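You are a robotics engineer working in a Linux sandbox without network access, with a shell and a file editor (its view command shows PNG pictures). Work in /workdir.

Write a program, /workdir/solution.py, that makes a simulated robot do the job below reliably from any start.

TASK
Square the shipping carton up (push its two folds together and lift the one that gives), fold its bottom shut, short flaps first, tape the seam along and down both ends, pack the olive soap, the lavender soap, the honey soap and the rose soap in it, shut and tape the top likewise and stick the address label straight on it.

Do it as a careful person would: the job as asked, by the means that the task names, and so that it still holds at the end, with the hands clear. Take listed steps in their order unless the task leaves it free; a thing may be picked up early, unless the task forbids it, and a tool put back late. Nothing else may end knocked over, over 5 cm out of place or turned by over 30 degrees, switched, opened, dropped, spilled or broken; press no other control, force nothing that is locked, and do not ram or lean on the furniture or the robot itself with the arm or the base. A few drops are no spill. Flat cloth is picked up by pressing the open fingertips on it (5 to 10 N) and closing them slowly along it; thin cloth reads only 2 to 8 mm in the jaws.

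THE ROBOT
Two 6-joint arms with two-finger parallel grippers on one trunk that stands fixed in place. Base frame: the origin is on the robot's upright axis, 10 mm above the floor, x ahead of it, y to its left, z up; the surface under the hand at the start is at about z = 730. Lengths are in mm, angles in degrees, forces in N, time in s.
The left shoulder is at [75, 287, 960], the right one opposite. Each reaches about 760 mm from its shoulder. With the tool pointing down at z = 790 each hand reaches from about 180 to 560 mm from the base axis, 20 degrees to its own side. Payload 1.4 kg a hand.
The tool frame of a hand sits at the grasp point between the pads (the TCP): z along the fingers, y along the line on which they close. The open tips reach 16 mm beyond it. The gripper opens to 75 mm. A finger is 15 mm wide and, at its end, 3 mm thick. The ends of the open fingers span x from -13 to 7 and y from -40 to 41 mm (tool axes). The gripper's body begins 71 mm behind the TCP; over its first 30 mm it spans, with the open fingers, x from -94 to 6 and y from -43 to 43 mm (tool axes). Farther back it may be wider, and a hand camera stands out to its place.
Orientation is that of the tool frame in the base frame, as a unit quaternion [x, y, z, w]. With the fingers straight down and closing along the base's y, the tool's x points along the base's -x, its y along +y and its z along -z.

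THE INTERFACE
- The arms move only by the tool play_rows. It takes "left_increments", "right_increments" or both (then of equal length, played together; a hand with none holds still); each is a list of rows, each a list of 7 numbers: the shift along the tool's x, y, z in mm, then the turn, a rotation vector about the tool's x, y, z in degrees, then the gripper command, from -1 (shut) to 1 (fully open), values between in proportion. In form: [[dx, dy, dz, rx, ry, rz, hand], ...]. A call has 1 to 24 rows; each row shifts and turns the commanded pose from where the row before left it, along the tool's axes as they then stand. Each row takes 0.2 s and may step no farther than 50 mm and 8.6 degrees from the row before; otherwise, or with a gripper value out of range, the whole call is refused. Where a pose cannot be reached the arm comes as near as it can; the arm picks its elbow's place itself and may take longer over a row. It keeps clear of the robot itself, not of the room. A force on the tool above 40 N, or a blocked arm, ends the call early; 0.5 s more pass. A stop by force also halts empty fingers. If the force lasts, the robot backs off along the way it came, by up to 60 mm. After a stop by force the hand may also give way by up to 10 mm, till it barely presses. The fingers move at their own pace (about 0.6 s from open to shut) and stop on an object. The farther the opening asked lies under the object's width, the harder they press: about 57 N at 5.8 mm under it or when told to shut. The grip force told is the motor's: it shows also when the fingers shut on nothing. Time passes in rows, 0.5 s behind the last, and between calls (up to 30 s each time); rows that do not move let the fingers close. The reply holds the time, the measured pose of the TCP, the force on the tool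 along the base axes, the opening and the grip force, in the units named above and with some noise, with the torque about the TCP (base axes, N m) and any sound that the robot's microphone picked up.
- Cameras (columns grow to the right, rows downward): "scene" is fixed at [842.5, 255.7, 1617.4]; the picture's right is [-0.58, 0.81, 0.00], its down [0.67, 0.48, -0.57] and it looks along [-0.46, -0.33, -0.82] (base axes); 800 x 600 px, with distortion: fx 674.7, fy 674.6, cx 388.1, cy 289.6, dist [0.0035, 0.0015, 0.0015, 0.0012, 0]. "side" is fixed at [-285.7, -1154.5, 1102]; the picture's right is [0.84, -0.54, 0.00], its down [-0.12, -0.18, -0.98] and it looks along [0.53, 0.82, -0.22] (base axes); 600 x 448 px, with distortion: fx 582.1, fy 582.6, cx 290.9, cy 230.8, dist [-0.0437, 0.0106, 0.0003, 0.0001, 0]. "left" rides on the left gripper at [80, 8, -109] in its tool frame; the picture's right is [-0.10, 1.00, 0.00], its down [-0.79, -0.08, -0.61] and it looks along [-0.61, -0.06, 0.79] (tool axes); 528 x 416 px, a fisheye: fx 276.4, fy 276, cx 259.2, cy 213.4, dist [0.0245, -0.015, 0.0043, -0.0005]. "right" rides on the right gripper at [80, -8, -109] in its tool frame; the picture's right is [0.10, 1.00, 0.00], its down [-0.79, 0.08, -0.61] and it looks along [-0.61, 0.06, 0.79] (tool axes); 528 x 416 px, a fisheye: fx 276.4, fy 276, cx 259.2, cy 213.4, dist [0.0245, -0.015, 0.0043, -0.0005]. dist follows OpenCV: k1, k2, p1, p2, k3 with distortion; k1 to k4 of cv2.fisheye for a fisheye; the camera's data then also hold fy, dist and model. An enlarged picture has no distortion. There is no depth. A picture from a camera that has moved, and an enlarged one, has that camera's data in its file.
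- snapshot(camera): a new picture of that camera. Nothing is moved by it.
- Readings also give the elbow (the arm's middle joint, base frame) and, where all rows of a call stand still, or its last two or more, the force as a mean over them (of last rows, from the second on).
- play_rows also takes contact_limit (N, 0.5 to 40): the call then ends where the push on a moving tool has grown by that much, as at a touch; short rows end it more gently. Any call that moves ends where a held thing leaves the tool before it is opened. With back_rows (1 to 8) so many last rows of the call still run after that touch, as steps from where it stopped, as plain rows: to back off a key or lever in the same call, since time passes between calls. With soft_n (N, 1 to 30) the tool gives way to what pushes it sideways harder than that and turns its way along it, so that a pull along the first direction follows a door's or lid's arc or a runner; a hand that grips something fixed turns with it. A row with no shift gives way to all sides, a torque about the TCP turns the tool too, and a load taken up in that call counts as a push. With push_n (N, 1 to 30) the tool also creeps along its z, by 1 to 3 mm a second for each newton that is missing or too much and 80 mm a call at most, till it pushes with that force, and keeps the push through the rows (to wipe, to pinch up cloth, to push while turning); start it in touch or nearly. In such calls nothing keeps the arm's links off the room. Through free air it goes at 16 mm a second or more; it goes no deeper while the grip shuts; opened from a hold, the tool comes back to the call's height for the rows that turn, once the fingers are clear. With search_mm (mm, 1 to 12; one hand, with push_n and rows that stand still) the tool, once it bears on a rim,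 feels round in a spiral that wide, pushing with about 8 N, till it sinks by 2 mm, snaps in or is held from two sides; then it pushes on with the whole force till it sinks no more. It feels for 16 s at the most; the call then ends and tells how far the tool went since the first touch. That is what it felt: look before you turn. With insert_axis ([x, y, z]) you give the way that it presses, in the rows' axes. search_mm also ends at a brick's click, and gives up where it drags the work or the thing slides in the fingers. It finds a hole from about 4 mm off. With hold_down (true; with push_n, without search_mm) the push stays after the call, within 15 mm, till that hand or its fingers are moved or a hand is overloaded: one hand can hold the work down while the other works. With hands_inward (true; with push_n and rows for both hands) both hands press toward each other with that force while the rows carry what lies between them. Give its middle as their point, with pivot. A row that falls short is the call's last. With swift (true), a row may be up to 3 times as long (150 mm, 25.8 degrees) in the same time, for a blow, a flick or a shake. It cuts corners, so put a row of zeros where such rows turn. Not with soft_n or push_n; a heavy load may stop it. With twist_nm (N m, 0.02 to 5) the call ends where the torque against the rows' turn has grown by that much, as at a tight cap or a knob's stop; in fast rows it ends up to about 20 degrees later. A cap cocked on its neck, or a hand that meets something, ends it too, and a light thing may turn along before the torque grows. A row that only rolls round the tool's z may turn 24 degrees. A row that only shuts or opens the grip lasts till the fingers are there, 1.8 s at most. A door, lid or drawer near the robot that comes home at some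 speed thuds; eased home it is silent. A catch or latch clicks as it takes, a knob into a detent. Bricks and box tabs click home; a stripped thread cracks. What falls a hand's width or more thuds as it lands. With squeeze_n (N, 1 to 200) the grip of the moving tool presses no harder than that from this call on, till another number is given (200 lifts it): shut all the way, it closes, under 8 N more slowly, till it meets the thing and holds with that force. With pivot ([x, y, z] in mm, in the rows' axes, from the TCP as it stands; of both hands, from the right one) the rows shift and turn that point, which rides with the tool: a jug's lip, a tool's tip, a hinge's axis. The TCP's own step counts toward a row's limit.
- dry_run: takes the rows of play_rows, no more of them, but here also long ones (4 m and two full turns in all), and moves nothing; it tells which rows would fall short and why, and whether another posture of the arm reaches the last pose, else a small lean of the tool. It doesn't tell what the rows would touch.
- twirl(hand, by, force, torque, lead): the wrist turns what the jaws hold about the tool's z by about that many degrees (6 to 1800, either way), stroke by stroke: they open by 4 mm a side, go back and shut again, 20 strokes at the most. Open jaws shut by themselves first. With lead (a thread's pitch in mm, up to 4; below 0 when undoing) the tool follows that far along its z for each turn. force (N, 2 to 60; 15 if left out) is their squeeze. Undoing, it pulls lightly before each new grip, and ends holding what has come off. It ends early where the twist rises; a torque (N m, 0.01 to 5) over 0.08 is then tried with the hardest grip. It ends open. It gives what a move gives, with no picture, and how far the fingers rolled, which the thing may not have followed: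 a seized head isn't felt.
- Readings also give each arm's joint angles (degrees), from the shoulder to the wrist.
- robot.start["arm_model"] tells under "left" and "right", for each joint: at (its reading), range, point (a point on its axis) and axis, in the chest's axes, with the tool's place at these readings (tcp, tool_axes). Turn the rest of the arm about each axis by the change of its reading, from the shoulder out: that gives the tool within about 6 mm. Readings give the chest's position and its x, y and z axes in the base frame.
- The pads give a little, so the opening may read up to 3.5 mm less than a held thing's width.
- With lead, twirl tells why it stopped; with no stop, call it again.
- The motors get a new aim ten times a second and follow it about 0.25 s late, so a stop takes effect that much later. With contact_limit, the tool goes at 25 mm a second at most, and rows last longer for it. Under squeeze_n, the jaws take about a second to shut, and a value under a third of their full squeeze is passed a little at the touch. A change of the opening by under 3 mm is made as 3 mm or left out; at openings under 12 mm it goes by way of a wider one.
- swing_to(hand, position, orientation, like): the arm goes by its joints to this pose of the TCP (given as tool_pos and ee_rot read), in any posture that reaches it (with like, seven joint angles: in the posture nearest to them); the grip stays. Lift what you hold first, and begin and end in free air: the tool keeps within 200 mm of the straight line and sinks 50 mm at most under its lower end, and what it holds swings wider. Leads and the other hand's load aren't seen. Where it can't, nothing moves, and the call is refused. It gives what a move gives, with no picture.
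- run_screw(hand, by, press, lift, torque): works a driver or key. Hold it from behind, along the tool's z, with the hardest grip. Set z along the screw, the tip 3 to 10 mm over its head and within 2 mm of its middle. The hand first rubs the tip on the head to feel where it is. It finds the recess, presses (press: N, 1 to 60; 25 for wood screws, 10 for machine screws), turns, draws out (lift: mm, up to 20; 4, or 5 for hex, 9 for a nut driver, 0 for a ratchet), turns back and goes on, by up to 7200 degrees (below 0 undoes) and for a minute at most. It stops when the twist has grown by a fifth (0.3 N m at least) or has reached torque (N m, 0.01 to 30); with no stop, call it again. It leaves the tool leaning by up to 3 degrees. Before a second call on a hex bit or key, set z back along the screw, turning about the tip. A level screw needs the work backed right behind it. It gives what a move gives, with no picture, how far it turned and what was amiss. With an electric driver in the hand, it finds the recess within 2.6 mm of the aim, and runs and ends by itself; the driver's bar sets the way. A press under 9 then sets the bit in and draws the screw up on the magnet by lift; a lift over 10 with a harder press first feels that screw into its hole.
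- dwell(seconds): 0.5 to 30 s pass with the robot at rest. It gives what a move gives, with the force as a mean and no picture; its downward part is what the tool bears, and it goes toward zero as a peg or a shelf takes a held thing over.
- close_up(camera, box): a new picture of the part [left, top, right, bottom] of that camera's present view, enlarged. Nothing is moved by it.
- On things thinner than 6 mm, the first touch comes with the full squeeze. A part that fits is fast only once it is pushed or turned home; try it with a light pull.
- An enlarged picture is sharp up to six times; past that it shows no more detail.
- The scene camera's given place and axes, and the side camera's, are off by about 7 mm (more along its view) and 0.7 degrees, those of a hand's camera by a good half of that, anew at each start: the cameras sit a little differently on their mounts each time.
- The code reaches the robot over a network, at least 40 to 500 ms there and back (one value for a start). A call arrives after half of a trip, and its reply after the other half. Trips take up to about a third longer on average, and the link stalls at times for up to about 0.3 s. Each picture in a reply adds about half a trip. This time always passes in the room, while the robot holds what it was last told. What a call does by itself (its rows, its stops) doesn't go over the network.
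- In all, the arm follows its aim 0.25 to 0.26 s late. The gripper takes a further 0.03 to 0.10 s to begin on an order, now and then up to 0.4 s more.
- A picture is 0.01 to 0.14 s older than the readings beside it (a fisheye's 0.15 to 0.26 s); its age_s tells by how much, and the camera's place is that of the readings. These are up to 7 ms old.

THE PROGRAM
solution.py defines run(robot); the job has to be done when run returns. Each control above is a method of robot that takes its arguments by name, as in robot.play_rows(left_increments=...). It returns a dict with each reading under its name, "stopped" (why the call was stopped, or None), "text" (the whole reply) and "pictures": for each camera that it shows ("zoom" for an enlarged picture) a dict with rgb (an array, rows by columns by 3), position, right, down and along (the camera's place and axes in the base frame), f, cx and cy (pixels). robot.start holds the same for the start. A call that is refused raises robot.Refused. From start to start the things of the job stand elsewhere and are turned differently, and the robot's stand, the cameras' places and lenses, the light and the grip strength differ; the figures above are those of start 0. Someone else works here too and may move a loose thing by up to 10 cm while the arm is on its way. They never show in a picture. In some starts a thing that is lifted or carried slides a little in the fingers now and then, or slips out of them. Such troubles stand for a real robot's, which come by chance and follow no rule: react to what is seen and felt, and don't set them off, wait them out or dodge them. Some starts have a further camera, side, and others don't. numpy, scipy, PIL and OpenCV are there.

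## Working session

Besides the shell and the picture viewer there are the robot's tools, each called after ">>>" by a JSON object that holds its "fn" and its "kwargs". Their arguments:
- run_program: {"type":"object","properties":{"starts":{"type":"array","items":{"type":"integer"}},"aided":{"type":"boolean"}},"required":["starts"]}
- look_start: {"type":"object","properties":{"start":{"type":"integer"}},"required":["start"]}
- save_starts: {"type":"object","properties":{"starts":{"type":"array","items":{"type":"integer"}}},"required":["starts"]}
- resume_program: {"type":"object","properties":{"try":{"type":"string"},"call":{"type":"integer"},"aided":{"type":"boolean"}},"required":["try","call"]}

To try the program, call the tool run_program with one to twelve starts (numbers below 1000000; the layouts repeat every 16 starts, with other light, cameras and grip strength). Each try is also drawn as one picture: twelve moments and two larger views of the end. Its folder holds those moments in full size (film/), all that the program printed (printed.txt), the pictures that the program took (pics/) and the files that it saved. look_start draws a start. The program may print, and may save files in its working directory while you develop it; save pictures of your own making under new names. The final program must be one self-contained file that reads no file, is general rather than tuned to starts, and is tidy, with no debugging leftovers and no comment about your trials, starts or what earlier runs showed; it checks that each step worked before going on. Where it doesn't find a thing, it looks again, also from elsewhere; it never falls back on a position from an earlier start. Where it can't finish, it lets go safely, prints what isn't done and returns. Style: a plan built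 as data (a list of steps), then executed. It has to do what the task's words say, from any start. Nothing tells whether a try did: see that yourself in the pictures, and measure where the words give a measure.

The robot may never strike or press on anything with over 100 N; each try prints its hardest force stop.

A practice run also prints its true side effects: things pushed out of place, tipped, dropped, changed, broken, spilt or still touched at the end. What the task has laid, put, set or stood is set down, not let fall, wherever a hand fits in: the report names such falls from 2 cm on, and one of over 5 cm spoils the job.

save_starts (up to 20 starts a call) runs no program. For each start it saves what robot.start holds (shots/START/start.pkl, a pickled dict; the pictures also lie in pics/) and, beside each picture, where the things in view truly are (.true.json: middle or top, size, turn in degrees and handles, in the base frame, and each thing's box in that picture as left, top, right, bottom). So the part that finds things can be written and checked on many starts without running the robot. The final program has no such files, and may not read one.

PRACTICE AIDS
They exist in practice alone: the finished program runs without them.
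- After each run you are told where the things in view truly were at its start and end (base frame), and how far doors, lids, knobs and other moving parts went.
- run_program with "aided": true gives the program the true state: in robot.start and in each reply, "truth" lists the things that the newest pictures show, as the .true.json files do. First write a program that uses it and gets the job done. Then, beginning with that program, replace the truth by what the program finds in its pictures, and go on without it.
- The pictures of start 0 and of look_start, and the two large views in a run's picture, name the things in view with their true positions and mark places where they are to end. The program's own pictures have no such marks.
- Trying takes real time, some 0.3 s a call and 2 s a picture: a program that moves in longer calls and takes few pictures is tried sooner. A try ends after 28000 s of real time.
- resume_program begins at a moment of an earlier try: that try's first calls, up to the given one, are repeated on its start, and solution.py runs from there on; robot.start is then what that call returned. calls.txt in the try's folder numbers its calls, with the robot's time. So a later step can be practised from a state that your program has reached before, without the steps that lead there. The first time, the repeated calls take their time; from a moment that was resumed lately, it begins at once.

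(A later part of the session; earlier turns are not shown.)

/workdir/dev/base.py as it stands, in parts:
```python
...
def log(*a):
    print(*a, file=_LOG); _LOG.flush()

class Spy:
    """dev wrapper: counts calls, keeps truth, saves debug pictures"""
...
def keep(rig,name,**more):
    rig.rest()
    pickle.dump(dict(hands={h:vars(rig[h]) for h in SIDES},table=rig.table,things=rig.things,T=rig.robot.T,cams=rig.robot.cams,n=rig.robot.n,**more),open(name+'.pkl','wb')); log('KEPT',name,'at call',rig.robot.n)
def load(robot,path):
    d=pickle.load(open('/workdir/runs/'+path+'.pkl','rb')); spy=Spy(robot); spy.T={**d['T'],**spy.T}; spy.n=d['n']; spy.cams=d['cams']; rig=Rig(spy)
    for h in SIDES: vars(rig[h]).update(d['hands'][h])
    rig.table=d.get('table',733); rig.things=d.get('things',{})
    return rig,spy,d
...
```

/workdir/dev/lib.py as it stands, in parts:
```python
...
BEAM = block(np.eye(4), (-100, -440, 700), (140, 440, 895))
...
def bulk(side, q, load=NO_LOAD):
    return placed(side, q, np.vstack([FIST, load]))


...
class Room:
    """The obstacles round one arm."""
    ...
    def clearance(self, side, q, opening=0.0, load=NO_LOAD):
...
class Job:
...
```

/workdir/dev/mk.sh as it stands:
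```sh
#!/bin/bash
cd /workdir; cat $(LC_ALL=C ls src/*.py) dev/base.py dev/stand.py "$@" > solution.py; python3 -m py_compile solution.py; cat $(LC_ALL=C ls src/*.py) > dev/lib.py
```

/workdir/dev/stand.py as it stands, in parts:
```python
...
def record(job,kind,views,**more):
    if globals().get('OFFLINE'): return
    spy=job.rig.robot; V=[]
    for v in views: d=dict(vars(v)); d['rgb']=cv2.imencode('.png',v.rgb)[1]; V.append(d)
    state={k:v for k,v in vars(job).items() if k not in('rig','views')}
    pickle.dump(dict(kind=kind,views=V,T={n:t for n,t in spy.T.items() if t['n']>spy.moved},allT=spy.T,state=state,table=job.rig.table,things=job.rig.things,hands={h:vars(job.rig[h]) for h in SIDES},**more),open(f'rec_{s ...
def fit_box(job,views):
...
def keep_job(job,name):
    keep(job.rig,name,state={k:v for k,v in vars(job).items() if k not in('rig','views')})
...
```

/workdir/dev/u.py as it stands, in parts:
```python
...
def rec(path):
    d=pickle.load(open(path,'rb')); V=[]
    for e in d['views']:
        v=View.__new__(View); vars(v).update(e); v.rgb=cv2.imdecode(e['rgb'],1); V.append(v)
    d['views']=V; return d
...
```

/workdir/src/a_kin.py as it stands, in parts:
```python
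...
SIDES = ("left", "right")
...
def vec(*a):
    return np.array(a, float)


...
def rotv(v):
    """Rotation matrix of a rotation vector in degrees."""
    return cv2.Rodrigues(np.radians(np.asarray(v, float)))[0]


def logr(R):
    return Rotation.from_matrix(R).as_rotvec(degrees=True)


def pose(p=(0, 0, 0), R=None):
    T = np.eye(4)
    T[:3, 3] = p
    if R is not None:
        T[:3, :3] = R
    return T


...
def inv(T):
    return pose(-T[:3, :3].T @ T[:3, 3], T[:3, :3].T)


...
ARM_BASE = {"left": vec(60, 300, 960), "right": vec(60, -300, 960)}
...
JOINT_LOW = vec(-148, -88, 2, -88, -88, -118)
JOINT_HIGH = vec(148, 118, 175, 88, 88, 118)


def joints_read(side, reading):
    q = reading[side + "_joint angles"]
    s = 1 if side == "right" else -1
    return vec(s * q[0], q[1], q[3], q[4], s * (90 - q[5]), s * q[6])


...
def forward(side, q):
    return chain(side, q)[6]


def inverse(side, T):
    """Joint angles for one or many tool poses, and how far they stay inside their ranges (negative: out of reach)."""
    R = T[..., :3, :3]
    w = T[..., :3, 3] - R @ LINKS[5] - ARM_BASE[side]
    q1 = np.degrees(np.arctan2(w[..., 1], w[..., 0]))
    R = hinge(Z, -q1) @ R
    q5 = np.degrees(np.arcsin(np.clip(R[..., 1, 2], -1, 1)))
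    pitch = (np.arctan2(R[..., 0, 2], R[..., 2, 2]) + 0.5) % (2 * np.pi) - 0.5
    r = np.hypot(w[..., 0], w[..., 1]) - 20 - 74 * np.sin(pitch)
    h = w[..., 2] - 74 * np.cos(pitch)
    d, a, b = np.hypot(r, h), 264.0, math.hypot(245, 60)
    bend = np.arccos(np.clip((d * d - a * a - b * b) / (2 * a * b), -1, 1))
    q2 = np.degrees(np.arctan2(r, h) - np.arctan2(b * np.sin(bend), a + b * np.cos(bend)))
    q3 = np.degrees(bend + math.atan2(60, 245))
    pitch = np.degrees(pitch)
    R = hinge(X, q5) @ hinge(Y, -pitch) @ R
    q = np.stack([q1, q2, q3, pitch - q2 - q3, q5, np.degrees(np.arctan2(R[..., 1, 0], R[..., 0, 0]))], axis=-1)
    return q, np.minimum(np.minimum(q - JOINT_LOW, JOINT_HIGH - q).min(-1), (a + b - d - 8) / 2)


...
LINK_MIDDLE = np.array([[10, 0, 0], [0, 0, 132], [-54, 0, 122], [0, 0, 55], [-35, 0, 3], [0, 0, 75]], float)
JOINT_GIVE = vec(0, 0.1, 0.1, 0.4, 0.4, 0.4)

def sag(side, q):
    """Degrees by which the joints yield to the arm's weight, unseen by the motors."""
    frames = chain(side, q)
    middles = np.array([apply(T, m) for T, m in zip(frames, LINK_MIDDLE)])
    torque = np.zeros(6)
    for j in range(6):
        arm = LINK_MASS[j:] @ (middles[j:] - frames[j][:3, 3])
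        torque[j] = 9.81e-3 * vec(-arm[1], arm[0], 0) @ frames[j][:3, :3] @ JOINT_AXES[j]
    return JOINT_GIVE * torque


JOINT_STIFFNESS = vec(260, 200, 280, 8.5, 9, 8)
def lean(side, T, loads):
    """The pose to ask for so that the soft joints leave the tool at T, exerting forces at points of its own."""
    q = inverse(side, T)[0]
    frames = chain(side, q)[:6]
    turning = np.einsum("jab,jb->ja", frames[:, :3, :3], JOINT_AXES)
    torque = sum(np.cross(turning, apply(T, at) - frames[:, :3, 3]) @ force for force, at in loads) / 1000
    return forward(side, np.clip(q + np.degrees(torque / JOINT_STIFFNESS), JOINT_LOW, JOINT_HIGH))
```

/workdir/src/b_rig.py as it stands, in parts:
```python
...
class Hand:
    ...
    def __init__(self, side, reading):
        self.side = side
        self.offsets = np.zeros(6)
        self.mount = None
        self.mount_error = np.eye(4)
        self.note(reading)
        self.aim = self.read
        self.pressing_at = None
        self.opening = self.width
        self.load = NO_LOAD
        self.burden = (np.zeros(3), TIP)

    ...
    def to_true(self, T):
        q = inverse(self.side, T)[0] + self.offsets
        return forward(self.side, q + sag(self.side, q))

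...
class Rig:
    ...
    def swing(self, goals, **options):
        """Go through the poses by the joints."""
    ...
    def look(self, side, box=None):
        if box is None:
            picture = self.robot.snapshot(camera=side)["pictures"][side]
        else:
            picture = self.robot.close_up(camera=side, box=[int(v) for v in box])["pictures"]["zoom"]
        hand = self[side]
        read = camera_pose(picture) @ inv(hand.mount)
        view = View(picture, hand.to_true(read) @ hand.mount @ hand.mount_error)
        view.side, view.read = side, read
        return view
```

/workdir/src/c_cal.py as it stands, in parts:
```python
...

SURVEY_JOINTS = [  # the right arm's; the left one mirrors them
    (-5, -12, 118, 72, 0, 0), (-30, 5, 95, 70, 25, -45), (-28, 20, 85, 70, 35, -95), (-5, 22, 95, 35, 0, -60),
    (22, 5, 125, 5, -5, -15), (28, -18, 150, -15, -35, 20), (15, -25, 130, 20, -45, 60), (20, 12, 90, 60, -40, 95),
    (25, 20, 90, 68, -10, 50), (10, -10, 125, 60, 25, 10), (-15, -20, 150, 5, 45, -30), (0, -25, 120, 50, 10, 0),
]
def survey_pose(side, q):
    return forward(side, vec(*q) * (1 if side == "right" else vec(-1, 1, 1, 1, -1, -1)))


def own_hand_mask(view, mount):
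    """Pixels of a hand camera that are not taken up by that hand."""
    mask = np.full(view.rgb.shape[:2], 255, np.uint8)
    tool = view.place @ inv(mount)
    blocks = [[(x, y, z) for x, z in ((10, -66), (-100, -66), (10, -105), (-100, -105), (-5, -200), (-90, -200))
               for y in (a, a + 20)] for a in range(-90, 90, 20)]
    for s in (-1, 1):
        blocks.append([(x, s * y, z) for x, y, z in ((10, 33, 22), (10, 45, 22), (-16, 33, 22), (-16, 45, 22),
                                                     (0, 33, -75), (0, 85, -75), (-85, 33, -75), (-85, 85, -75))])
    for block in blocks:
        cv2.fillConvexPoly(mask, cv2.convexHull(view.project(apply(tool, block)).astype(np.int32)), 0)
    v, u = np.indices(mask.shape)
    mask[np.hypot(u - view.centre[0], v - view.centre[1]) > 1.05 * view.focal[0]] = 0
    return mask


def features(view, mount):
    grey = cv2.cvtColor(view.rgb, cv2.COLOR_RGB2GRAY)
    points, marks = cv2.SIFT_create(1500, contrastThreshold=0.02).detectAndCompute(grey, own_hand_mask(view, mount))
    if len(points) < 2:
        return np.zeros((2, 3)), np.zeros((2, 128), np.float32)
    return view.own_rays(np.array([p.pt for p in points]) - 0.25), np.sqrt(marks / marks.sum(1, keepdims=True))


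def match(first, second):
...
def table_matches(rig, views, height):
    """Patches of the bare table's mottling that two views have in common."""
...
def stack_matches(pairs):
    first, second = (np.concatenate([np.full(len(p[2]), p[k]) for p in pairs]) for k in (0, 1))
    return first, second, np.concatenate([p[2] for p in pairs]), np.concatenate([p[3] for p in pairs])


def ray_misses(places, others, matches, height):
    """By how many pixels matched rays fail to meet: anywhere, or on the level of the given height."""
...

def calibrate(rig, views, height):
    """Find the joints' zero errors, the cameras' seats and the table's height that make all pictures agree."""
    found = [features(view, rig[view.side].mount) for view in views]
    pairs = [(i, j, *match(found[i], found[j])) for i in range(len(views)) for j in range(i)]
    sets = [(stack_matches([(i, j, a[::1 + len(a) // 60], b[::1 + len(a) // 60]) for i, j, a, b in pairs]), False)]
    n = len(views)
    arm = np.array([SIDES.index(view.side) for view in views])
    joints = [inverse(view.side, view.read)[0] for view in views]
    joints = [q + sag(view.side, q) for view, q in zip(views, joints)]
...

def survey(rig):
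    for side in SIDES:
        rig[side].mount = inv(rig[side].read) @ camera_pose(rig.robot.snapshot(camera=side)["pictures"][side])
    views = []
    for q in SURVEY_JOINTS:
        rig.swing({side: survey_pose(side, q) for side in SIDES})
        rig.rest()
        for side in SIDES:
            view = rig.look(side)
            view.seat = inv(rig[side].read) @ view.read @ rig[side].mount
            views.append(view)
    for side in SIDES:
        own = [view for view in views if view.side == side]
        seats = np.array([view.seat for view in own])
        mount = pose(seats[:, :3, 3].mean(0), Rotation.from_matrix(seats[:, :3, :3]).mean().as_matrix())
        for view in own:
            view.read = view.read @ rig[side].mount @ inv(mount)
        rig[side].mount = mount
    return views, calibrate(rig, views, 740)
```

```bash
cd /workdir && mkdir -p old && cp -r src old/src_046 && python3 - <<'E'
import re
p='src/a_kin.py'; s=open(p).read()
s=s.replace("JOINT_GIVE = vec(0, 0.1, 0.1, 0.4, 0.4, 0.4)","JOINT_GIVE = vec(0, 0.03, 0.04, 0.28, 0.42, 0)\nJOINT_PLAY = vec(0, 0, 0, 0.07, 0.07, 0)")
s=s.replace("    return JOINT_GIVE * torque\n","    return JOINT_GIVE * torque + JOINT_PLAY * np.tanh(torque / 0.03)\n")
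s=s.replace("JOINT_HIGH = vec(148, 118, 175, 88, 88, 118)\n","JOINT_HIGH = vec(148, 118, 175, 88, 88, 118)\nZERO_ERRORS = {side: np.zeros(6) for side in SIDES}  # true less read joint angles; the calibration fills them in\n")
s=s.replace("""    return q, np.minimum(np.minimum(q - JOINT_LOW, JOINT_HIGH - q).min(-1), (a + b - d - 8) / 2)""","""    read = q - ZERO_ERRORS[side]
    return q, np.minimum(np.minimum(read - JOINT_LOW, JOINT_HIGH - read).min(-1), (a + b - d - 8) / 2)""")
s=s.replace("    return forward(side, np.clip(q + np.degrees(torque / JOINT_STIFFNESS), JOINT_LOW, JOINT_HIGH))","    q = q + np.degrees(torque / JOINT_STIFFNESS)\n    q[4] = np.clip(q[4], -89, 89)\n    return forward(side, q)")
open(p,'w').write(s)
p='src/b_rig.py'; s=open(p).read()
s=s.replace("        self.offsets = np.zeros(6)\n        self.mount = None\n        self.mount_error = np.eye(4)\n","        ZERO_ERRORS[side] = np.zeros(6)\n        self.mount = None\n        self.mount_error = self.base_error = np.eye(4)\n")
s=s.replace("""        q = inverse(self.side, T)[0] + self.offsets
        return forward(self.side, q + sag(self.side, q))""","""        q = inverse(self.side, T)[0]
        return self.base_error @ forward(self.side, q + ZERO_ERRORS[self.side] + sag(self.side, q))""")
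s=s.replace("""        q = inverse(self.side, T)[0]
        return forward(self.side, np.clip(q - sag(self.side, q) - self.offsets, JOINT_LOW + 0.5, JOINT_HIGH - 0.5))""","""        q = inverse(self.side, inv(self.base_error) @ T)[0] - ZERO_ERRORS[self.side]
        return forward(self.side, np.clip(q - sag(self.side, q), JOINT_LOW - 1, JOINT_HIGH + 1))""")
open(p,'w').write(s)
p='src/c_cal.py'; s=open(p).read()
a=s.index('SURVEY_JOINTS'); b=s.index('def own_hand_mask')
s=s[:a]+'''SURVEY_JOINTS = {
    "left": [(-20, -5, 75, 80, -25, -75), (-35, 0, 75, 75, -25, -110), (-25, 40, 75, 80, -20, -90),
             (-35, 0, 105, 70, 20, -75), (-30, -5, 140, 5, 25, -110), (-20, 20, 120, -10, -35, -85),
             (-20, 10, 120, 35, -55, -35), (-35, 40, 60, 80, 35, 15), (-30, 40, 70, 75, 20, 95),
             (-35, -5, 75, 75, 25, 110), (-25, 40, 65, 75, -35, 70), (-35, -5, 75, 80, -5, 35),
             (-35, -5, 130, 30, 35, 30), (-35, -5, 145, -15, 10, 100)],
    "right": [(5, 25, 70, 75, -25, 70), (-25, -30, 105, 80, 5, 90), (25, -15, 130, 65, -35, 90),
              (-25, -20, 155, -5, 10, 100), (10, -25, 150, 10, 35, 95), (-35, 20, 120, 75, 55, 35),
              (20, -30, 145, 35, 25, 10), (20, 30, 90, 75, -15, -50), (35, 0, 140, 45, -65, -40),
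              (-25, -25, 110, 75, -20, -100), (25, -35, 100, 70, -10, -105), (5, 20, 95, 65, 30, -90),
              (-35, -15, 130, 30, 10, -80), (15, -10, 155, -20, 5, -100)],
}
# An arm's errors, usual size and usual value: the joints' zeros, the camera's seat, the arm's own seat.
ERROR_SPREAD = vec(0.9, 0.6, 0.5, 1.8, 1.5, 2.2, 2.5, 2.5, 6.5, 0.3, 0.3, 0.3, 1.5, 1.5, 1.5, 0.2, 0.4, 0.01)
ERROR_MEAN = vec(0, 0.4, *[0] * 14, -0.67, 0)
PLAY_SPREAD = vec(0.14, 0.05, 0.05, 0.07, 0.08, 0.11)


'''+s[b:]
a=s.index('def calibrate'); b=s.index('def survey(')
s=s[:a]+'''def nudge(error):
    return pose(error[:3], rotv(error[3:]))


def about_base(side, error):
    return pose(ARM_BASE[side]) @ nudge(error) @ pose(-ARM_BASE[side])


def normal_equations(places, matches, height, scale):
    """Least squares for small moves of all cameras and of the table, with little weight on wide misses."""
    n = len(places)
    normal, pull = np.zeros((6 * n + 1,) * 2), np.zeros(6 * n + 1)
    nudged = [places @ nudge(0.01 * d) for d in np.eye(6)]
    miss = ray_misses(places, places, matches, height)
    moved = [ray_misses(P, places, matches, height) for P in nudged] + [ray_misses(places, P, matches, height) for P in nudged]
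    moved.append(miss if height is None else ray_misses(places, places, matches, height + 0.01))
    slopes = (np.stack(moved, axis=-1) - miss[..., None]) / 0.01
    weighted = 4 * slopes / (1 + (miss**2).sum(1) / scale**2)[:, None, None] ** (1 + (scale < 1))
    pair = matches[0] * n + matches[1]
    for p in np.unique(pair):
        own = np.r_[6 * (p // n) + np.arange(6), 6 * (p % n) + np.arange(6), 6 * n]
        w = weighted[pair == p].reshape(-1, 13).T
        normal[np.ix_(own, own)] += w @ slopes[pair == p].reshape(-1, 13)
        pull[own] += w @ miss[pair == p].ravel()
    return normal, pull


def calibrate(rig, views):
    """Find the arms' errors and the table's height that make all pictures agree. Tells by how many pixels they do."""
    n, height = len(views), rig.table
    found = [features(view, rig[view.side].mount) for view in views]
    pairs = [(i, j, *match(found[i], found[j])) for i in range(n) for j in range(i)]
    anywhere = stack_matches([(i, j, a[::1 + len(a) // 60], b[::1 + len(a) // 60]) for i, j, a, b in pairs if len(a) > 4])
    joints = [inverse(view.side, view.read)[0] for view in views]
    joints = [q + sag(view.side, q) for view, q in zip(views, joints)]
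    usual = np.r_[ERROR_MEAN, ERROR_MEAN, np.zeros(6 * n + 1)]
    prior = 1 / np.r_[ERROR_SPREAD, ERROR_SPREAD, np.tile(PLAY_SPREAD, n), 30]**2

    def place(k, e):
        side = views[k].side
        return about_base(side, e[12:]) @ forward(side, joints[k] + e[:6]) @ rig[side].mount @ nudge(e[6:12])

    def set_views(x):
        """Place the cameras; tells how they move with each unknown."""
        share = np.zeros((6 * n + 1, len(x)))
        share[-1, -1] = 1
        for k, view in enumerate(views):
            arm, play = 18 * SIDES.index(view.side) + np.arange(18), 36 + 6 * k + np.arange(6)
            errors = x[arm] + np.r_[x[play], np.zeros(12)]
            view.place = place(k, errors)
            moves = np.array([inv(view.place) @ place(k, errors + 0.01 * d) for d in np.eye(18)])
            slopes = np.c_[moves[:, :3, 3], logr(moves[:, :3, :3])].T / 0.01
            share[6 * k:6 * k + 6, arm], share[6 * k:6 * k + 6, play] = slopes, slopes[:, :6]
        return share

    x = usual
    share = set_views(x)
    for stage, scales in enumerate(((20, 12, 8, 5, 3, 2, 1, 1), (6, 3, 1.5, 1), (1, 0.9, 0.8))):
        on_table = stack_matches(table_matches(rig, views, height + x[-1])) if stage else None
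        for scale in scales:
            places = np.array([view.place for view in views])
            parts = [normal_equations(places, anywhere, None, scale)]
            parts += [normal_equations(places, on_table, height + x[-1], scale)] if stage else []
            normal, pull = map(sum, zip(*parts))
            x = x - np.linalg.solve(share.T @ normal @ share + np.diag(prior), share.T @ pull + prior * (x - usual))
            share = set_views(x)
    for side, errors in zip(SIDES, x[:36].reshape(2, 18)):
        ZERO_ERRORS[side] = errors[:6]
        rig[side].mount_error, rig[side].base_error = nudge(errors[6:12]), about_base(side, errors[12:])
        rig[side].pressing_at = None
    rig.table = height + x[-1]
    return np.median(np.abs(ray_misses(places, places, on_table, rig.table)))


'''+s[b:]
s=s.replace("""    for q in SURVEY_JOINTS:
        rig.swing({side: survey_pose(side, q) for side in SIDES})""","""    for both in zip(*SURVEY_JOINTS.values()):
        rig.swing({side: forward(side, q) for side, q in zip(SIDES, both)})""").replace("calibrate(rig, views, 740)","calibrate(rig, views)")
open(p,'w').write(s)
p='src/b_rig.py'; s=open(p).read()
s=s.replace("        view.side, view.read = side, read\n","        view.side, view.read = side, read\n        view.arms = {own.side: (own.joints, own.width, own.load) for own in self.hands.values()}\n")
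open(p,'w').write(s)
p='dev/base.py'; s=open(p).read()
s=s.replace("table=rig.table,things","zero=ZERO_ERRORS,table=rig.table,things").replace("    rig.table=d.get('table',733)","    ZERO_ERRORS.update(d.get('zero') or {h:d['hands'][h]['offsets'] for h in SIDES})\n    if 'zero' not in d: JOINT_GIVE[:]=(0,.1,.1,.4,.4,.4); JOINT_PLAY[:]=0\n    rig.table=d.get('table',733)")
open(p,'w').write(s)
p='dev/stand.py'; s=open(p).read()
s=s.replace("state=state,table","state=state,zero=ZERO_ERRORS,table"); open(p,'w').write(s)
E
cat > dev/exp.py <<'E'
def run(robot):
    spy=Spy(robot); job=Job(spy); rig=job.rig
    views,res=survey(rig); log(res,rig.table,spy.T['olive soap']['foot_top_z'])
    spy.moved=-1; record(job,'survey',views); keep_job(job,'cal')
E
dev/mk.sh dev/exp.py; cat > dev/t.py <<'E'
import sys,warnings,types,time; sys.path.insert(0,'/workdir/dev'); warnings.simplefilter('ignore')
from u import *
S0=[pickle.load(open(f'/workdir/shots/{i}/start.pkl','rb')) for i in range(16)]
def gap(a,b):
    return min(Room(700,[BEAM],bulk('right',r)).clearance('left',l,75) for l,r in zip(np.linspace(*a,12),np.linspace(*b,12)))
L,R=SURVEY_JOINTS.values()
print([round(gap((joints_read('left',s),L[0]),(joints_read('right',s),R[0]))) for s in S0]); print([round(gap(L[k:k+2],R[k:k+2])) for k in range(13)])
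class RG(dict): pass
for f in sorted(glob.glob('/workdir/runs/046_*/rec*survey.pkl')):
    d=rec(f); rig=RG({h:types.SimpleNamespace(**d['hands'][h]) for h in SIDES}); rig.table=740; t=time.time()
    print(round(calibrate(rig,d['views']),2),round(rig.table-d['allT']['olive soap']['foot_top_z'][0],1),ZERO_ERRORS,round(time.time()-t))
E
python3 dev/t.py
```

```text
[114, 110, 107, 111, 113, 109, 115, 110, 109, 115, 111, 113, 115, 110, 113, 110]
[115, 94, 94, 115, 110, 110, 80, 80, 94, 94, 94, 115, 115]
0.14 2.0 {'left': array([ 0.2,  0.5, -0.3,  1.2, -1.2,  0.3]), 'right': array([ 0.2,  0.5,  0.4, -0. ,  0.3,  2.6])} 4
0.2 2.0 {'left': array([ 0.2,  0.2, -0.5,  1.7,  1.5,  0.4]), 'right': array([ 1.2,  0.2, -0.1, -0.5, -1.8, -2. ])} 4
0.14 0.2 {'left': array([-0.9,  0.5, -0.3, -3.1, -1. ,  1.1]), 'right': array([-1.3,  0. ,  0.3, -0.5,  0.6, -2.3])} 4
0.16 3.7 {'left': array([-1.1, -0.1, -0.3, -1.2, -1.1,  2.1]), 'right': array([-1.5,  0.8, -0.1,  2.2,  0.4, -0. ])} 4
0.14 0.3 {'left': array([-0.1,  0. ,  0.2, -1.2, -2.1, -4.1]), 'right': array([-0.1,  0.3,  0.2, -0.5, -1.4, -2.6])} 4
0.24 1.5 {'left': array([ 1.3,  0.6,  0.2,  2.5, -0.4, -2. ]), 'right': array([ 1.5,  0.4,  0.3, -1.6, -0.4,  0.1])} 4
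```

>>> {"fn": "run_program", "kwargs": {"starts": [17,19,20,21,22,24,28], "aided": true}}

```text
start 17: the program ran to its end; ended at 69 s after 59 calls; force stops 0; side effects: none; picture: runs/047_start17/film.png
truly, at the start (base frame, mm): shipping carton middle [369.0, -261.0, 733.0], turned -77.0 degrees; olive soap middle [380.0, -52.0, 748.0], turned -85.0 degrees; shipping carton inside top [331.0, -270.0, 810.0], turned -77.0 degrees; lavender soap middle [382.0, 39.0, 748.0], turned -7.0 degrees; honey soap middle [490.0, -16.0, 748.0], turned -8.0 degrees; rose soap middle [453.0, 138.0, 748.0], turned -119.0 degrees; address label middle [627.0, -72.0, 807.0], turned -121.0 degrees; shipping carton left bottom flap middle [283.0, -245.0, 740.0], turned to 0.0 degrees (shut 90.0, open 0.0); shipping carton left wall middle [361.0, -227.0, 740.0], turned to 2.0 degrees (shut 90.0, open 0.0); shipping carton front bottom flap middle [288.0, -280.0, 733.0], turned to 0.0 degrees (shut 90.0, open 0.0); shipping carton left top flap middle [439.0, -208.0, 740.0], turned to 0.0 degrees (shut 90.0, open 0.0); shipping carton front top flap middle [451.0, -242.0, 733.0], turned to 0.0 degrees (shut 90.0, open 0.0); shipping carton back bottom flap middle [322.0, -426.0, 742.0], turned to 0.0 degrees (shut 90.0, open 0.0); shipping carton back wall middle [404.0, -407.0, 742.0], turned to 178.0 degrees (shut 90.0, open 0.0); shipping carton right bottom flap middle [334.0, -460.0, 736.0], turned to -0.0 degrees (shut 90.0, open 0.0); shipping carton right wall middle [412.0, -441.0, 736.0], turned to 2.0 degrees (shut 90.0, open 0.0)
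truly, at the end (base frame, mm): shipping carton middle [369.0, -261.0, 733.0], turned -77.0 degrees; olive soap middle [380.0, -52.0, 748.0], turned -85.0 degrees; shipping carton inside top [331.0, -270.0, 810.0], turned -77.0 degrees; lavender soap middle [382.0, 39.0, 748.0], turned -7.0 degrees; honey soap middle [490.0, -16.0, 748.0], turned -8.0 degrees; rose soap middle [453.0, 138.0, 748.0], turned -119.0 degrees; address label middle [627.0, -72.0, 807.0], turned -121.0 degrees; shipping carton left top flap middle [439.0, -208.0, 740.0], turned to 0.0 degrees (shut 90.0, open 0.0); shipping carton left wall middle [361.0, -227.0, 740.0], turned to 2.0 degrees (shut 90.0, open 0.0); shipping carton front top flap middle [451.0, -242.0, 733.0], turned to 0.0 degrees (shut 90.0, open 0.0); shipping carton left bottom flap middle [283.0, -245.0, 740.0], turned to 0.0 degrees (shut 90.0, open 0.0); shipping carton front bottom flap middle [288.0, -280.0, 733.0], turned to 0.0 degrees (shut 90.0, open 0.0); shipping carton back top flap middle [485.0, -387.0, 742.0], turned to 0.0 degrees (shut 90.0, open 0.0); shipping carton back wall middle [404.0, -407.0, 742.0], turned to 178.0 degrees (shut 90.0, open 0.0); shipping carton right top flap middle [490.0, -422.0, 736.0], turned to -0.0 degrees (shut 90.0, open 0.0); shipping carton right wall middle [412.0, -441.0, 736.0], turned to 2.0 degrees (shut 90.0, open 0.0)
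truly, parts that move: shipping carton left bottom flap turns from 90 (shut) to 0 (open) degrees: 0 at the start, 0 to 0 on the way, 0 at the end; shipping carton left wall turns from 90 (shut) to 0 (open) degrees: 2 at the start, 2 to 2 on the way, 2 at the end; shipping carton front bottom flap turns from 90 (shut) to 0 (open) degrees: 0 at the start, 0 to 0 on the way, 0 at the end; shipping carton left top flap turns from 90 (shut) to 0 (open) degrees: 0 at the start, 0 to 0 on the way, 0 at the end; shipping carton front top flap turns from 90 (shut) to 0 (open) degrees: 0 at the start, 0 to 0 on the way, 0 at the end; shipping carton back bottom flap turns from 90 (shut) to 0 (open) degrees: 0 at the start, 0 to 0 on the way, 0 at the end; shipping carton back wall turns from 90 (shut) to 0 (open) degrees: 178 at the start, 178 to 178 on the way, 178 at the end; shipping carton right bottom flap turns from 90 (shut) to 0 (open) degrees: -0 at the start, -0 to -0 on the way, -0 at the end

start 19: the program ran to its end; ended at 67 s after 59 calls; force stops 0; side effects: none; picture: runs/047_start19/film.png
truly, at the start (base frame, mm): olive soap middle [543.0, 121.0, 765.0], turned 179.0 degrees; shipping carton inside top [476.0, -257.0, 827.0], turned -105.0 degrees; lavender soap middle [307.0, -134.0, 765.0], turned -113.0 degrees; honey soap middle [420.0, -49.0, 765.0], turned 175.0 degrees; rose soap middle [399.0, 103.0, 765.0], turned 24.0 degrees; address label middle [560.0, -14.0, 824.0], turned -110.0 degrees; shipping carton front bottom flap middle [434.0, -245.0, 751.0], turned to 0.0 degrees (shut 90.0, open 0.0); shipping carton left bottom flap middle [446.0, -213.0, 757.0], turned to 0.0 degrees (shut 90.0, open 0.0);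 shipping carton back bottom flap middle [395.0, -390.0, 760.0], turned to 0.0 degrees (shut 90.0, open 0.0); shipping carton left wall middle [524.0, -233.0, 757.0], turned to 2.0 degrees (shut 90.0, open 0.0); shipping carton right bottom flap middle [389.0, -425.0, 753.0], turned to -0.0 degrees (shut 90.0, open 0.0); shipping carton back wall middle [476.0, -412.0, 760.0], turned to 178.0 degrees (shut 90.0, open 0.0); shipping carton right wall middle [466.0, -446.0, 753.0], turned to 2.0 degrees (shut 90.0, open 0.0); shipping carton left top flap middle [601.0, -254.0, 757.0], turned to 0.0 degrees (shut 90.0, open 0.0); shipping carton front top flap middle [595.0, -289.0, 751.0], turned to 0.0 degrees (shut 90.0, open 0.0); label feeder middle [595.0, -27.0, 786.0], turned -110.0 degrees
truly, at the end (base frame, mm): shipping carton middle [515.0, -267.0, 751.0], turned -105.0 degrees; olive soap middle [543.0, 121.0, 765.0], turned 179.0 degrees; shipping carton inside top [476.0, -257.0, 827.0], turned -105.0 degrees; lavender soap middle [307.0, -134.0, 765.0], turned -113.0 degrees; honey soap middle [420.0, -49.0, 765.0], turned 175.0 degrees; rose soap middle [399.0, 103.0, 765.0], turned 24.0 degrees; address label middle [560.0, -14.0, 824.0], turned -110.0 degrees; shipping carton left bottom flap middle [446.0, -213.0, 757.0], turned to 0.0 degrees (shut 90.0, open 0.0); shipping carton front bottom flap middle [434.0, -245.0, 751.0], turned to 0.0 degrees (shut 90.0, open 0.0); shipping carton left wall middle [524.0, -233.0, 757.0], turned to 2.0 degrees (shut 90.0, open 0.0); shipping carton back bottom flap middle [395.0, -390.0, 760.0], turned to 0.0 degrees (shut 90.0, open 0.0); shipping carton left top flap middle [601.0, -254.0, 757.0],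 turned to 0.0 degrees (shut 90.0, open 0.0); shipping carton back wall middle [476.0, -412.0, 760.0], turned to 178.0 degrees (shut 90.0, open 0.0); shipping carton front top flap middle [595.0, -289.0, 751.0], turned to 0.0 degrees (shut 90.0, open 0.0); shipping carton right bottom flap middle [389.0, -425.0, 753.0], turned to -0.0 degrees (shut 90.0, open 0.0); shipping carton right wall middle [466.0, -446.0, 753.0], turned to 2.0 degrees (shut 90.0, open 0.0)
truly, parts that move: shipping carton front bottom flap turns from 90 (shut) to 0 (open) degrees: 0 at the start, 0 to 0 on the way, 0 at the end; shipping carton left bottom flap turns from 90 (shut) to 0 (open) degrees: 0 at the start, 0 to 0 on the way, 0 at the end; shipping carton back bottom flap turns from 90 (shut) to 0 (open) degrees: 0 at the start, 0 to 0 on the way, 0 at the end; shipping carton left wall turns from 90 (shut) to 0 (open) degrees: 2 at the start, 2 to 2 on the way, 2 at the end; shipping carton right bottom flap turns from 90 (shut) to 0 (open) degrees: -0 at the start, -0 to -0 on the way, -0 at the end; shipping carton back wall turns from 90 (shut) to 0 (open) degrees: 178 at the start, 178 to 178 on the way, 178 at the end; shipping carton right wall turns from 90 (shut) to 0 (open) degrees: 2 at the start, 2 to 2 on the way, 2 at the end; shipping carton left top flap turns from 90 (shut) to 0 (open) degrees: 0 at the start, 0 to 0 on the way, 0 at the end

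start 20: the program ran to its end; ended at 94 s after 59 calls; force stops 0; side effects: none; picture: runs/047_start20/film.png
truly, at the start (base frame, mm): shipping carton middle [359.0, -79.0, 743.0], turned -89.0 degrees; olive soap middle [266.0, 109.0, 757.0], turned 4.0 degrees; shipping carton inside top [320.0, -80.0, 819.0], turned -89.0 degrees; lavender soap middle [244.0, 250.0, 757.0], turned -32.0 degrees; honey soap middle [393.0, 88.0, 757.0], turned 168.0 degrees; rose soap middle [474.0, 269.0, 757.0], turned 86.0 degrees; address label middle [498.0, 149.0, 816.0], turned -89.0 degrees; shipping carton left bottom flap middle [279.0, -45.0, 749.0], turned to 0.0 degrees (shut 90.0, open 0.0); shipping carton front bottom flap middle [276.0, -80.0, 743.0], turned to 0.0 degrees (shut 90.0, open 0.0); shipping carton left wall middle [359.0, -44.0, 749.0], turned to 2.0 degrees (shut 90.0, open 0.0); shipping carton back bottom flap middle [279.0, -230.0, 752.0], turned to 0.0 degrees (shut 90.0, open 0.0); shipping carton left top flap middle [439.0, -42.0, 749.0], turned to 0.0 degrees (shut 90.0, open 0.0); shipping carton front top flap middle [443.0, -77.0, 743.0], turned to 0.0 degrees (shut 90.0, open 0.0); shipping carton back wall middle [362.0, -229.0, 752.0], turned to 178.0 degrees (shut 90.0, open 0.0); shipping carton right bottom flap middle [283.0, -265.0, 745.0], turned to -0.0 degrees (shut 90.0, open 0.0); shipping carton right wall middle [363.0, -264.0, 745.0], turned to 2.0 degrees (shut 90.0, open 0.0)
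truly, at the end (base frame, mm): olive soap middle [266.0, 109.0, 757.0], turned 4.0 degrees; shipping carton inside top [320.0, -80.0, 819.0], turned -89.0 degrees; lavender soap middle [244.0, 250.0, 757.0], turned -32.0 degrees; honey soap middle [393.0, 88.0, 757.0], turned 168.0 degrees; rose soap middle [474.0, 269.0, 757.0], turned 86.0 degrees; address label middle [498.0, 149.0, 816.0], turned -89.0 degrees; shipping carton back top flap middle [446.0, -227.0, 752.0], turned to 0.0 degrees (shut 90.0, open 0.0); shipping carton right top flap middle [443.0, -262.0, 745.0], turned to -0.0 degrees (shut 90.0, open 0.0); shipping carton back wall middle [362.0, -229.0, 752.0], turned to 178.0 degrees (shut 90.0, open 0.0); shipping carton right wall middle [363.0, -264.0, 745.0], turned to 2.0 degrees (shut 90.0, open 0.0); shipping carton back bottom flap middle [279.0, -230.0, 752.0], turned to 0.0 degrees (shut 90.0, open 0.0); shipping carton right bottom flap middle [283.0, -265.0, 745.0], turned to -0.0 degrees (shut 90.0, open 0.0); shipping carton front top flap middle [443.0, -77.0, 743.0], turned to 0.0 degrees (shut 90.0, open 0.0); label feeder middle [536.0, 150.0, 778.0], turned -89.0 degrees; shipping carton left top flap middle [439.0, -42.0, 749.0], turned to 0.0 degrees (shut 90.0, open 0.0); shipping carton left wall middle [359.0, -44.0, 749.0], turned to 2.0 degrees (shut 90.0, open 0.0)
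truly, parts that move: shipping carton left bottom flap turns from 90 (shut) to 0 (open) degrees: 0 at the start, 0 to 0 on the way, 0 at the end; shipping carton front bottom flap turns from 90 (shut) to 0 (open) degrees: 0 at the start, 0 to 0 on the way, 0 at the end; shipping carton left wall turns from 90 (shut) to 0 (open) degrees: 2 at the start, 2 to 2 on the way, 2 at the end; shipping carton back bottom flap turns from 90 (shut) to 0 (open) degrees: 0 at the start, 0 to 0 on the way, 0 at the end; shipping carton left top flap turns from 90 (shut) to 0 (open) degrees: 0 at the start, 0 to 0 on the way, 0 at the end; shipping carton front top flap turns from 90 (shut) to 0 (open) degrees: 0 at the start, 0 to 0 on the way, 0 at the end; shipping carton back wall turns from 90 (shut) to 0 (open) degrees: 178 at the start, 178 to 178 on the way, 178 at the end; shipping carton right bottom flap turns from 90 (shut) to 0 (open) degrees: -0 at the start, -0 to -0 on the way, -0 at the end

start 21: the program ran to its end; ended at 63 s after 59 calls; force stops 0; side effects: none; picture: runs/047_start21/film.png
truly, at the start (base frame, mm): shipping carton middle [401.0, -272.0, 735.0], turned -91.0 degrees; olive soap middle [611.0, -16.0, 750.0], turned 19.0 degrees; shipping carton inside top [361.0, -271.0, 812.0], turned -91.0 degrees; lavender soap middle [478.0, 59.0, 750.0], turned -28.0 degrees; honey soap middle [386.0, 126.0, 750.0], turned -104.0 degrees; rose soap middle [430.0, -64.0, 750.0], turned -99.0 degrees; address label middle [609.0, -186.0, 809.0], turned -88.0 degrees; shipping carton left bottom flap middle [322.0, -235.0, 742.0], turned to 0.0 degrees (shut 90.0, open 0.0); shipping carton front bottom flap middle [317.0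, -270.0, 735.0], turned to 0.0 degrees (shut 90.0, open 0.0); shipping carton left wall middle [402.0, -237.0, 742.0], turned to 2.0 degrees (shut 90.0, open 0.0); shipping carton left top flap middle [482.0, -239.0, 742.0], turned to 0.0 degrees (shut 90.0, open 0.0); shipping carton front top flap middle [485.0, -274.0, 735.0], turned to 0.0 degrees (shut 90.0, open 0.0); shipping carton back bottom flap middle [314.0, -420.0, 744.0], turned to 0.0 degrees (shut 90.0, open 0.0); shipping carton back wall middle [397.0, -422.0, 744.0], turned to 178.0 degrees (shut 90.0, open 0.0); shipping carton right bottom flap middle [317.0, -455.0, 738.0], turned to -0.0 degrees (shut 90.0, open 0.0); shipping carton right wall middle [397.0, -457.0, 738.0], turned to 2.0 degrees (shut 90.0, open 0.0)
truly, at the end (base frame, mm): shipping carton middle [401.0, -272.0, 735.0], turned -91.0 degrees; olive soap middle [611.0, -16.0, 750.0], turned 19.0 degrees; shipping carton inside top [361.0, -271.0, 812.0], turned -91.0 degrees; lavender soap middle [478.0, 59.0, 750.0], turned -28.0 degrees; honey soap middle [386.0, 126.0, 750.0], turned -104.0 degrees; rose soap middle [430.0, -64.0, 750.0], turned -99.0 degrees; address label middle [609.0, -186.0, 809.0], turned -88.0 degrees; shipping carton left wall middle [402.0, -237.0, 742.0], turned to 2.0 degrees (shut 90.0, open 0.0); shipping carton left top flap middle [482.0, -239.0, 742.0], turned to 0.0 degrees (shut 90.0, open 0.0); shipping carton front top flap middle [485.0, -274.0, 735.0], turned to 0.0 degrees (shut 90.0, open 0.0); shipping carton left bottom flap middle [322.0, -235.0, 742.0], turned to 0.0 degrees (shut 90.0, open 0.0); shipping carton front bottom flap middle [317.0, -270.0, 735.0], turned to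 0.0 degrees (shut 90.0, open 0.0); shipping carton back wall middle [397.0, -422.0, 744.0], turned to 178.0 degrees (shut 90.0, open 0.0); shipping carton back top flap middle [481.0, -424.0, 744.0], turned to 0.0 degrees (shut 90.0, open 0.0); label feeder middle [647.0, -185.0, 771.0], turned -88.0 degrees; shipping carton back bottom flap middle [314.0, -420.0, 744.0], turned to 0.0 degrees (shut 90.0, open 0.0)
truly, parts that move: shipping carton left bottom flap turns from 90 (shut) to 0 (open) degrees: 0 at the start, 0 to 0 on the way, 0 at the end; shipping carton front bottom flap turns from 90 (shut) to 0 (open) degrees: 0 at the start, 0 to 0 on the way, 0 at the end; shipping carton left wall turns from 90 (shut) to 0 (open) degrees: 2 at the start, 2 to 2 on the way, 2 at the end; shipping carton left top flap turns from 90 (shut) to 0 (open) degrees: 0 at the start, 0 to 0 on the way, 0 at the end; shipping carton front top flap turns from 90 (shut) to 0 (open) degrees: 0 at the start, 0 to 0 on the way, 0 at the end; shipping carton back bottom flap turns from 90 (shut) to 0 (open) degrees: 0 at the start, 0 to 0 on the way, 0 at the end; shipping carton back wall turns from 90 (shut) to 0 (open) degrees: 178 at the start, 178 to 178 on the way, 178 at the end; shipping carton right bottom flap turns from 90 (shut) to 0 (open) degrees: -0 at the start, -0 to -0 on the way, -0 at the end

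start 22: the program ran to its end; ended at 74 s after 59 calls; force stops 0; side effects: none; picture: runs/047_start22/film.png
truly, at the start (base frame, mm): shipping carton middle [485.0, -192.0, 737.0], turned -54.0 degrees; olive soap middle [400.0, 18.0, 751.0], turned 35.0 degrees; shipping carton inside top [453.0, -215.0, 813.0], turned -54.0 degrees; lavender soap middle [531.0, 23.0, 751.0], turned -22.0 degrees; honey soap middle [545.0, 197.0, 751.0], turned -164.0 degrees; rose soap middle [573.0, 100.0, 751.0], turned -12.0 degrees; address label middle [650.0, -14.0, 810.0], turned -88.0 degrees; shipping carton left bottom flap middle [400.0, -211.0, 743.0], turned to 0.0 degrees (shut 90.0, open 0.0); shipping carton left wall middle [464.0, -164.0, 743.0], turned to 2.0 degrees (shut 90.0, open 0.0); shipping carton front bottom flap middle [418.0, -242.0, 737.0], turned to 0.0 degrees (shut 90.0, open 0.0); shipping carton left top flap middle [529.0, -116.0, 743.0], turned to 0.0 degrees (shut 90.0, open 0.0); shipping carton front top flap middle [553.0, -142.0, 737.0], turned to 0.0 degrees (shut 90.0, open 0.0); shipping carton back bottom flap middle [506.0, -363.0, 746.0], turned to 0.0 degrees (shut 90.0, open 0.0); shipping carton back wall middle [574.0, -313.0, 746.0], turned to 178.0 degrees (shut 90.0, open 0.0); shipping carton right bottom flap middle [530.0, -389.0, 739.0], turned to -0.0 degrees (shut 90.0, open 0.0); shipping carton back top flap middle [641.0, -263.0, 746.0], turned to 0.0 degrees (shut 90.0, open 0.0)
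truly, at the end (base frame, mm): shipping carton middle [485.0, -192.0, 737.0], turned -54.0 degrees; olive soap middle [400.0, 18.0, 751.0], turned 35.0 degrees; shipping carton inside top [453.0, -215.0, 813.0], turned -54.0 degrees; lavender soap middle [531.0, 23.0, 751.0], turned -22.0 degrees; honey soap middle [545.0, 197.0, 751.0], turned -164.0 degrees; rose soap middle [573.0, 100.0, 751.0], turned -12.0 degrees; address label middle [650.0, -14.0, 810.0], turned -88.0 degrees; shipping carton left bottom flap middle [400.0, -211.0, 743.0], turned to 0.0 degrees (shut 90.0, open 0.0); shipping carton front bottom flap middle [418.0, -242.0, 737.0], turned to 0.0 degrees (shut 90.0, open 0.0); shipping carton left wall middle [464.0, -164.0, 743.0], turned to 2.0 degrees (shut 90.0, open 0.0); shipping carton back bottom flap middle [506.0, -363.0, 746.0], turned to 0.0 degrees (shut 90.0, open 0.0); shipping carton left top flap middle [529.0, -116.0, 743.0], turned to 0.0 degrees (shut 90.0, open 0.0); shipping carton front top flap middle [553.0, -142.0, 737.0], turned to 0.0 degrees (shut 90.0, open 0.0); shipping carton back wall middle [574.0, -313.0, 746.0], turned to 178.0 degrees (shut 90.0, open 0.0); shipping carton right bottom flap middle [530.0, -389.0, 739.0], turned to -0.0 degrees (shut 90.0, open 0.0); shipping carton right wall middle [595.0, -341.0, 739.0], turned to 2.0 degrees (shut 90.0, open 0.0)
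truly, parts that move: shipping carton left bottom flap turns from 90 (shut) to 0 (open) degrees: 0 at the start, 0 to 0 on the way, 0 at the end; shipping carton left wall turns from 90 (shut) to 0 (open) degrees: 2 at the start, 2 to 2 on the way, 2 at the end; shipping carton front bottom flap turns from 90 (shut) to 0 (open) degrees: 0 at the start, 0 to 0 on the way, 0 at the end; shipping carton left top flap turns from 90 (shut) to 0 (open) degrees: 0 at the start, 0 to 0 on the way, 0 at the end; shipping carton front top flap turns from 90 (shut) to 0 (open) degrees: 0 at the start, 0 to 0 on the way, 0 at the end; shipping carton back bottom flap turns from 90 (shut) to 0 (open) degrees: 0 at the start, 0 to 0 on the way, 0 at the end; shipping carton back wall turns from 90 (shut) to 0 (open) degrees: 178 at the start, 178 to 178 on the way, 178 at the end; shipping carton right bottom flap turns from 90 (shut) to 0 (open) degrees: -0 at the start, -0 to -0 on the way, -0 at the end

start 24: the program ran to its end; ended at 62 s after 59 calls; force stops 0; side effects: none; picture: runs/047_start24/film.png
truly, at the start (base frame, mm): shipping carton middle [393.0, -225.0, 734.0], turned -97.0 degrees; olive soap middle [328.0, -25.0, 748.0], turned -4.0 degrees; shipping carton inside top [354.0, -220.0, 810.0], turned -97.0 degrees; lavender soap middle [314.0, 105.0, 748.0], turned 53.0 degrees; honey soap middle [452.0, -41.0, 748.0], turned -11.0 degrees; rose soap middle [459.0, 60.0, 748.0], turned -23.0 degrees; address label middle [564.0, -20.0, 807.0], turned -97.0 degrees; shipping carton front bottom flap middle [310.0, -214.0, 734.0], turned to 0.0 degrees (shut 90.0, open 0.0); shipping carton left bottom flap middle [318.0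, -180.0, 740.0], turned to 0.0 degrees (shut 90.0, open 0.0); shipping carton left wall middle [397.0, -190.0, 740.0], turned to 2.0 degrees (shut 90.0, open 0.0); shipping carton back bottom flap middle [291.0, -363.0, 743.0], turned to 0.0 degrees (shut 90.0, open 0.0); shipping carton back wall middle [374.0, -374.0, 743.0], turned to 178.0 degrees (shut 90.0, open 0.0); shipping carton right bottom flap middle [290.0, -398.0, 736.0], turned to -0.0 degrees (shut 90.0, open 0.0); shipping carton left top flap middle [477.0, -201.0, 740.0], turned to 0.0 degrees (shut 90.0, open 0.0); shipping carton right wall middle [369.0, -409.0, 736.0], turned to 2.0 degrees (shut 90.0, open 0.0); shipping carton front top flap middle [476.0, -236.0, 734.0], turned to 0.0 degrees (shut 90.0, open 0.0)
truly, at the end (base frame, mm): shipping carton middle [393.0, -225.0, 734.0], turned -97.0 degrees; olive soap middle [328.0, -25.0, 748.0], turned -4.0 degrees; shipping carton inside top [354.0, -220.0, 810.0], turned -97.0 degrees; lavender soap middle [314.0, 105.0, 748.0], turned 53.0 degrees; honey soap middle [452.0, -41.0, 748.0], turned -11.0 degrees; rose soap middle [459.0, 60.0, 748.0], turned -23.0 degrees; address label middle [564.0, -20.0, 807.0], turned -97.0 degrees; shipping carton left wall middle [397.0, -190.0, 740.0], turned to 2.0 degrees (shut 90.0, open 0.0); shipping carton left top flap middle [477.0, -201.0, 740.0], turned to 0.0 degrees (shut 90.0, open 0.0); shipping carton front top flap middle [476.0, -236.0, 734.0], turned to 0.0 degrees (shut 90.0, open 0.0); shipping carton left bottom flap middle [318.0, -180.0, 740.0], turned to 0.0 degrees (shut 90.0, open 0.0); shipping carton front bottom flap middle [310.0, -214.0, 734.0], turned to 0.0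 degrees (shut 90.0, open 0.0); shipping carton back wall middle [374.0, -374.0, 743.0], turned to 178.0 degrees (shut 90.0, open 0.0); shipping carton back top flap middle [457.0, -384.0, 743.0], turned to 0.0 degrees (shut 90.0, open 0.0); shipping carton back bottom flap middle [291.0, -363.0, 743.0], turned to 0.0 degrees (shut 90.0, open 0.0); shipping carton right wall middle [369.0, -409.0, 736.0], turned to 2.0 degrees (shut 90.0, open 0.0)
truly, parts that move: shipping carton front bottom flap turns from 90 (shut) to 0 (open) degrees: 0 at the start, 0 to 0 on the way, 0 at the end; shipping carton left bottom flap turns from 90 (shut) to 0 (open) degrees: 0 at the start, 0 to 0 on the way, 0 at the end; shipping carton left wall turns from 90 (shut) to 0 (open) degrees: 2 at the start, 2 to 2 on the way, 2 at the end; shipping carton back bottom flap turns from 90 (shut) to 0 (open) degrees: 0 at the start, 0 to 0 on the way, 0 at the end; shipping carton back wall turns from 90 (shut) to 0 (open) degrees: 178 at the start, 178 to 178 on the way, 178 at the end; shipping carton right bottom flap turns from 90 (shut) to 0 (open) degrees: -0 at the start, -0 to -0 on the way, -0 at the end; shipping carton left top flap turns from 90 (shut) to 0 (open) degrees: 0 at the start, 0 to 0 on the way, 0 at the end; shipping carton right wall turns from 90 (shut) to 0 (open) degrees: 2 at the start, 2 to 2 on the way, 2 at the end

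start 28: the program ran to its end; ended at 65 s after 59 calls; force stops 0; side effects: none; picture: runs/047_start28/film.png
truly, at the start (base frame, mm): olive soap middle [591.0, 196.0, 755.0], turned 173.0 degrees; shipping carton inside top [508.0, -110.0, 817.0], turned -116.0 degrees; lavender soap middle [419.0, 137.0, 755.0], turned 16.0 degrees; honey soap middle [568.0, 60.0, 755.0], turned 77.0 degrees; rose soap middle [496.0, 291.0, 755.0], turned 67.0 degrees; address label middle [704.0, 11.0, 813.0], turned -95.0 degrees; shipping carton back bottom flap middle [403.0, -226.0, 749.0], turned to 0.0 degrees (shut 90.0, open 0.0); shipping carton right bottom flap middle [391.0, -259.0, 742.0], turned to -0.0 degrees (shut 90.0, open 0.0); shipping carton front bottom flap middle [468.0, -91.0, 740.0], turned to 0.0 degrees (shut 90.0, open 0.0); shipping carton left bottom flap middle [487.0, -61.0, 746.0], turned to 0.0 degrees (shut 90.0, open 0.0); shipping carton back wall middle [478.0, -262.0, 749.0], turned to 178.0 degrees (shut 90.0, open 0.0); shipping carton right wall middle [463.0, -294.0, 742.0], turned to 2.0 degrees (shut 90.0, open 0.0); shipping carton left wall middle [559.0, -96.0, 746.0], turned to 2.0 degrees (shut 90.0, open 0.0); shipping carton back top flap middle [554.0, -299.0, 749.0], turned to 0.0 degrees (shut 90.0, open 0.0); shipping carton right top flap middle [535.0, -329.0, 742.0], turned to -0.0 degrees (shut 90.0, open 0.0); shipping carton front top flap middle [619.0, -164.0, 740.0], turned to 0.0 degrees (shut 90.0, open 0.0)
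truly, at the end (base frame, mm): shipping carton middle [544.0, -128.0, 740.0], turned -116.0 degrees; olive soap middle [591.0, 196.0, 755.0], turned 173.0 degrees; shipping carton inside top [508.0, -110.0, 817.0], turned -116.0 degrees; lavender soap middle [419.0, 137.0, 755.0], turned 16.0 degrees; honey soap middle [568.0, 60.0, 755.0], turned 77.0 degrees; rose soap middle [496.0, 291.0, 755.0], turned 67.0 degrees; address label middle [704.0, 11.0, 813.0], turned -95.0 degrees; shipping carton back bottom flap middle [403.0, -226.0, 749.0], turned to 0.0 degrees (shut 90.0, open 0.0); shipping carton right bottom flap middle [391.0, -259.0, 742.0], turned to -0.0 degrees (shut 90.0, open 0.0); shipping carton back wall middle [478.0, -262.0, 749.0], turned to 178.0 degrees (shut 90.0, open 0.0); shipping carton right wall middle [463.0, -294.0, 742.0], turned to 2.0 degrees (shut 90.0, open 0.0); shipping carton back top flap middle [554.0, -299.0, 749.0], turned to 0.0 degrees (shut 90.0, open 0.0); shipping carton front bottom flap middle [468.0, -91.0, 740.0], turned to 0.0 degrees (shut 90.0, open 0.0); shipping carton right top flap middle [535.0, -329.0, 742.0], turned to -0.0 degrees (shut 90.0, open 0.0); shipping carton left bottom flap middle [487.0, -61.0, 746.0], turned to 0.0 degrees (shut 90.0, open 0.0); shipping carton left wall middle [559.0, -96.0, 746.0], turned to 2.0 degrees (shut 90.0, open 0.0)
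truly, parts that move: shipping carton back bottom flap turns from 90 (shut) to 0 (open) degrees: 0 at the start, 0 to 0 on the way, 0 at the end; shipping carton right bottom flap turns from 90 (shut) to 0 (open) degrees: -0 at the start, -0 to -0 on the way, -0 at the end; shipping carton front bottom flap turns from 90 (shut) to 0 (open) degrees: 0 at the start, 0 to 0 on the way, 0 at the end; shipping carton left bottom flap turns from 90 (shut) to 0 (open) degrees: 0 at the start, 0 to 0 on the way, 0 at the end; shipping carton back wall turns from 90 (shut) to 0 (open) degrees: 178 at the start, 178 to 178 on the way, 178 at the end; shipping carton right wall turns from 90 (shut) to 0 (open) degrees: 2 at the start, 2 to 2 on the way, 2 at the end; shipping carton left wall turns from 90 (shut) to 0 (open) degrees: 2 at the start, 2 to 2 on the way, 2 at the end; shipping carton back top flap turns from 90 (shut) to 0 (open) degrees: 0 at the start, 0 to 0 on the way, 0 at the end
```

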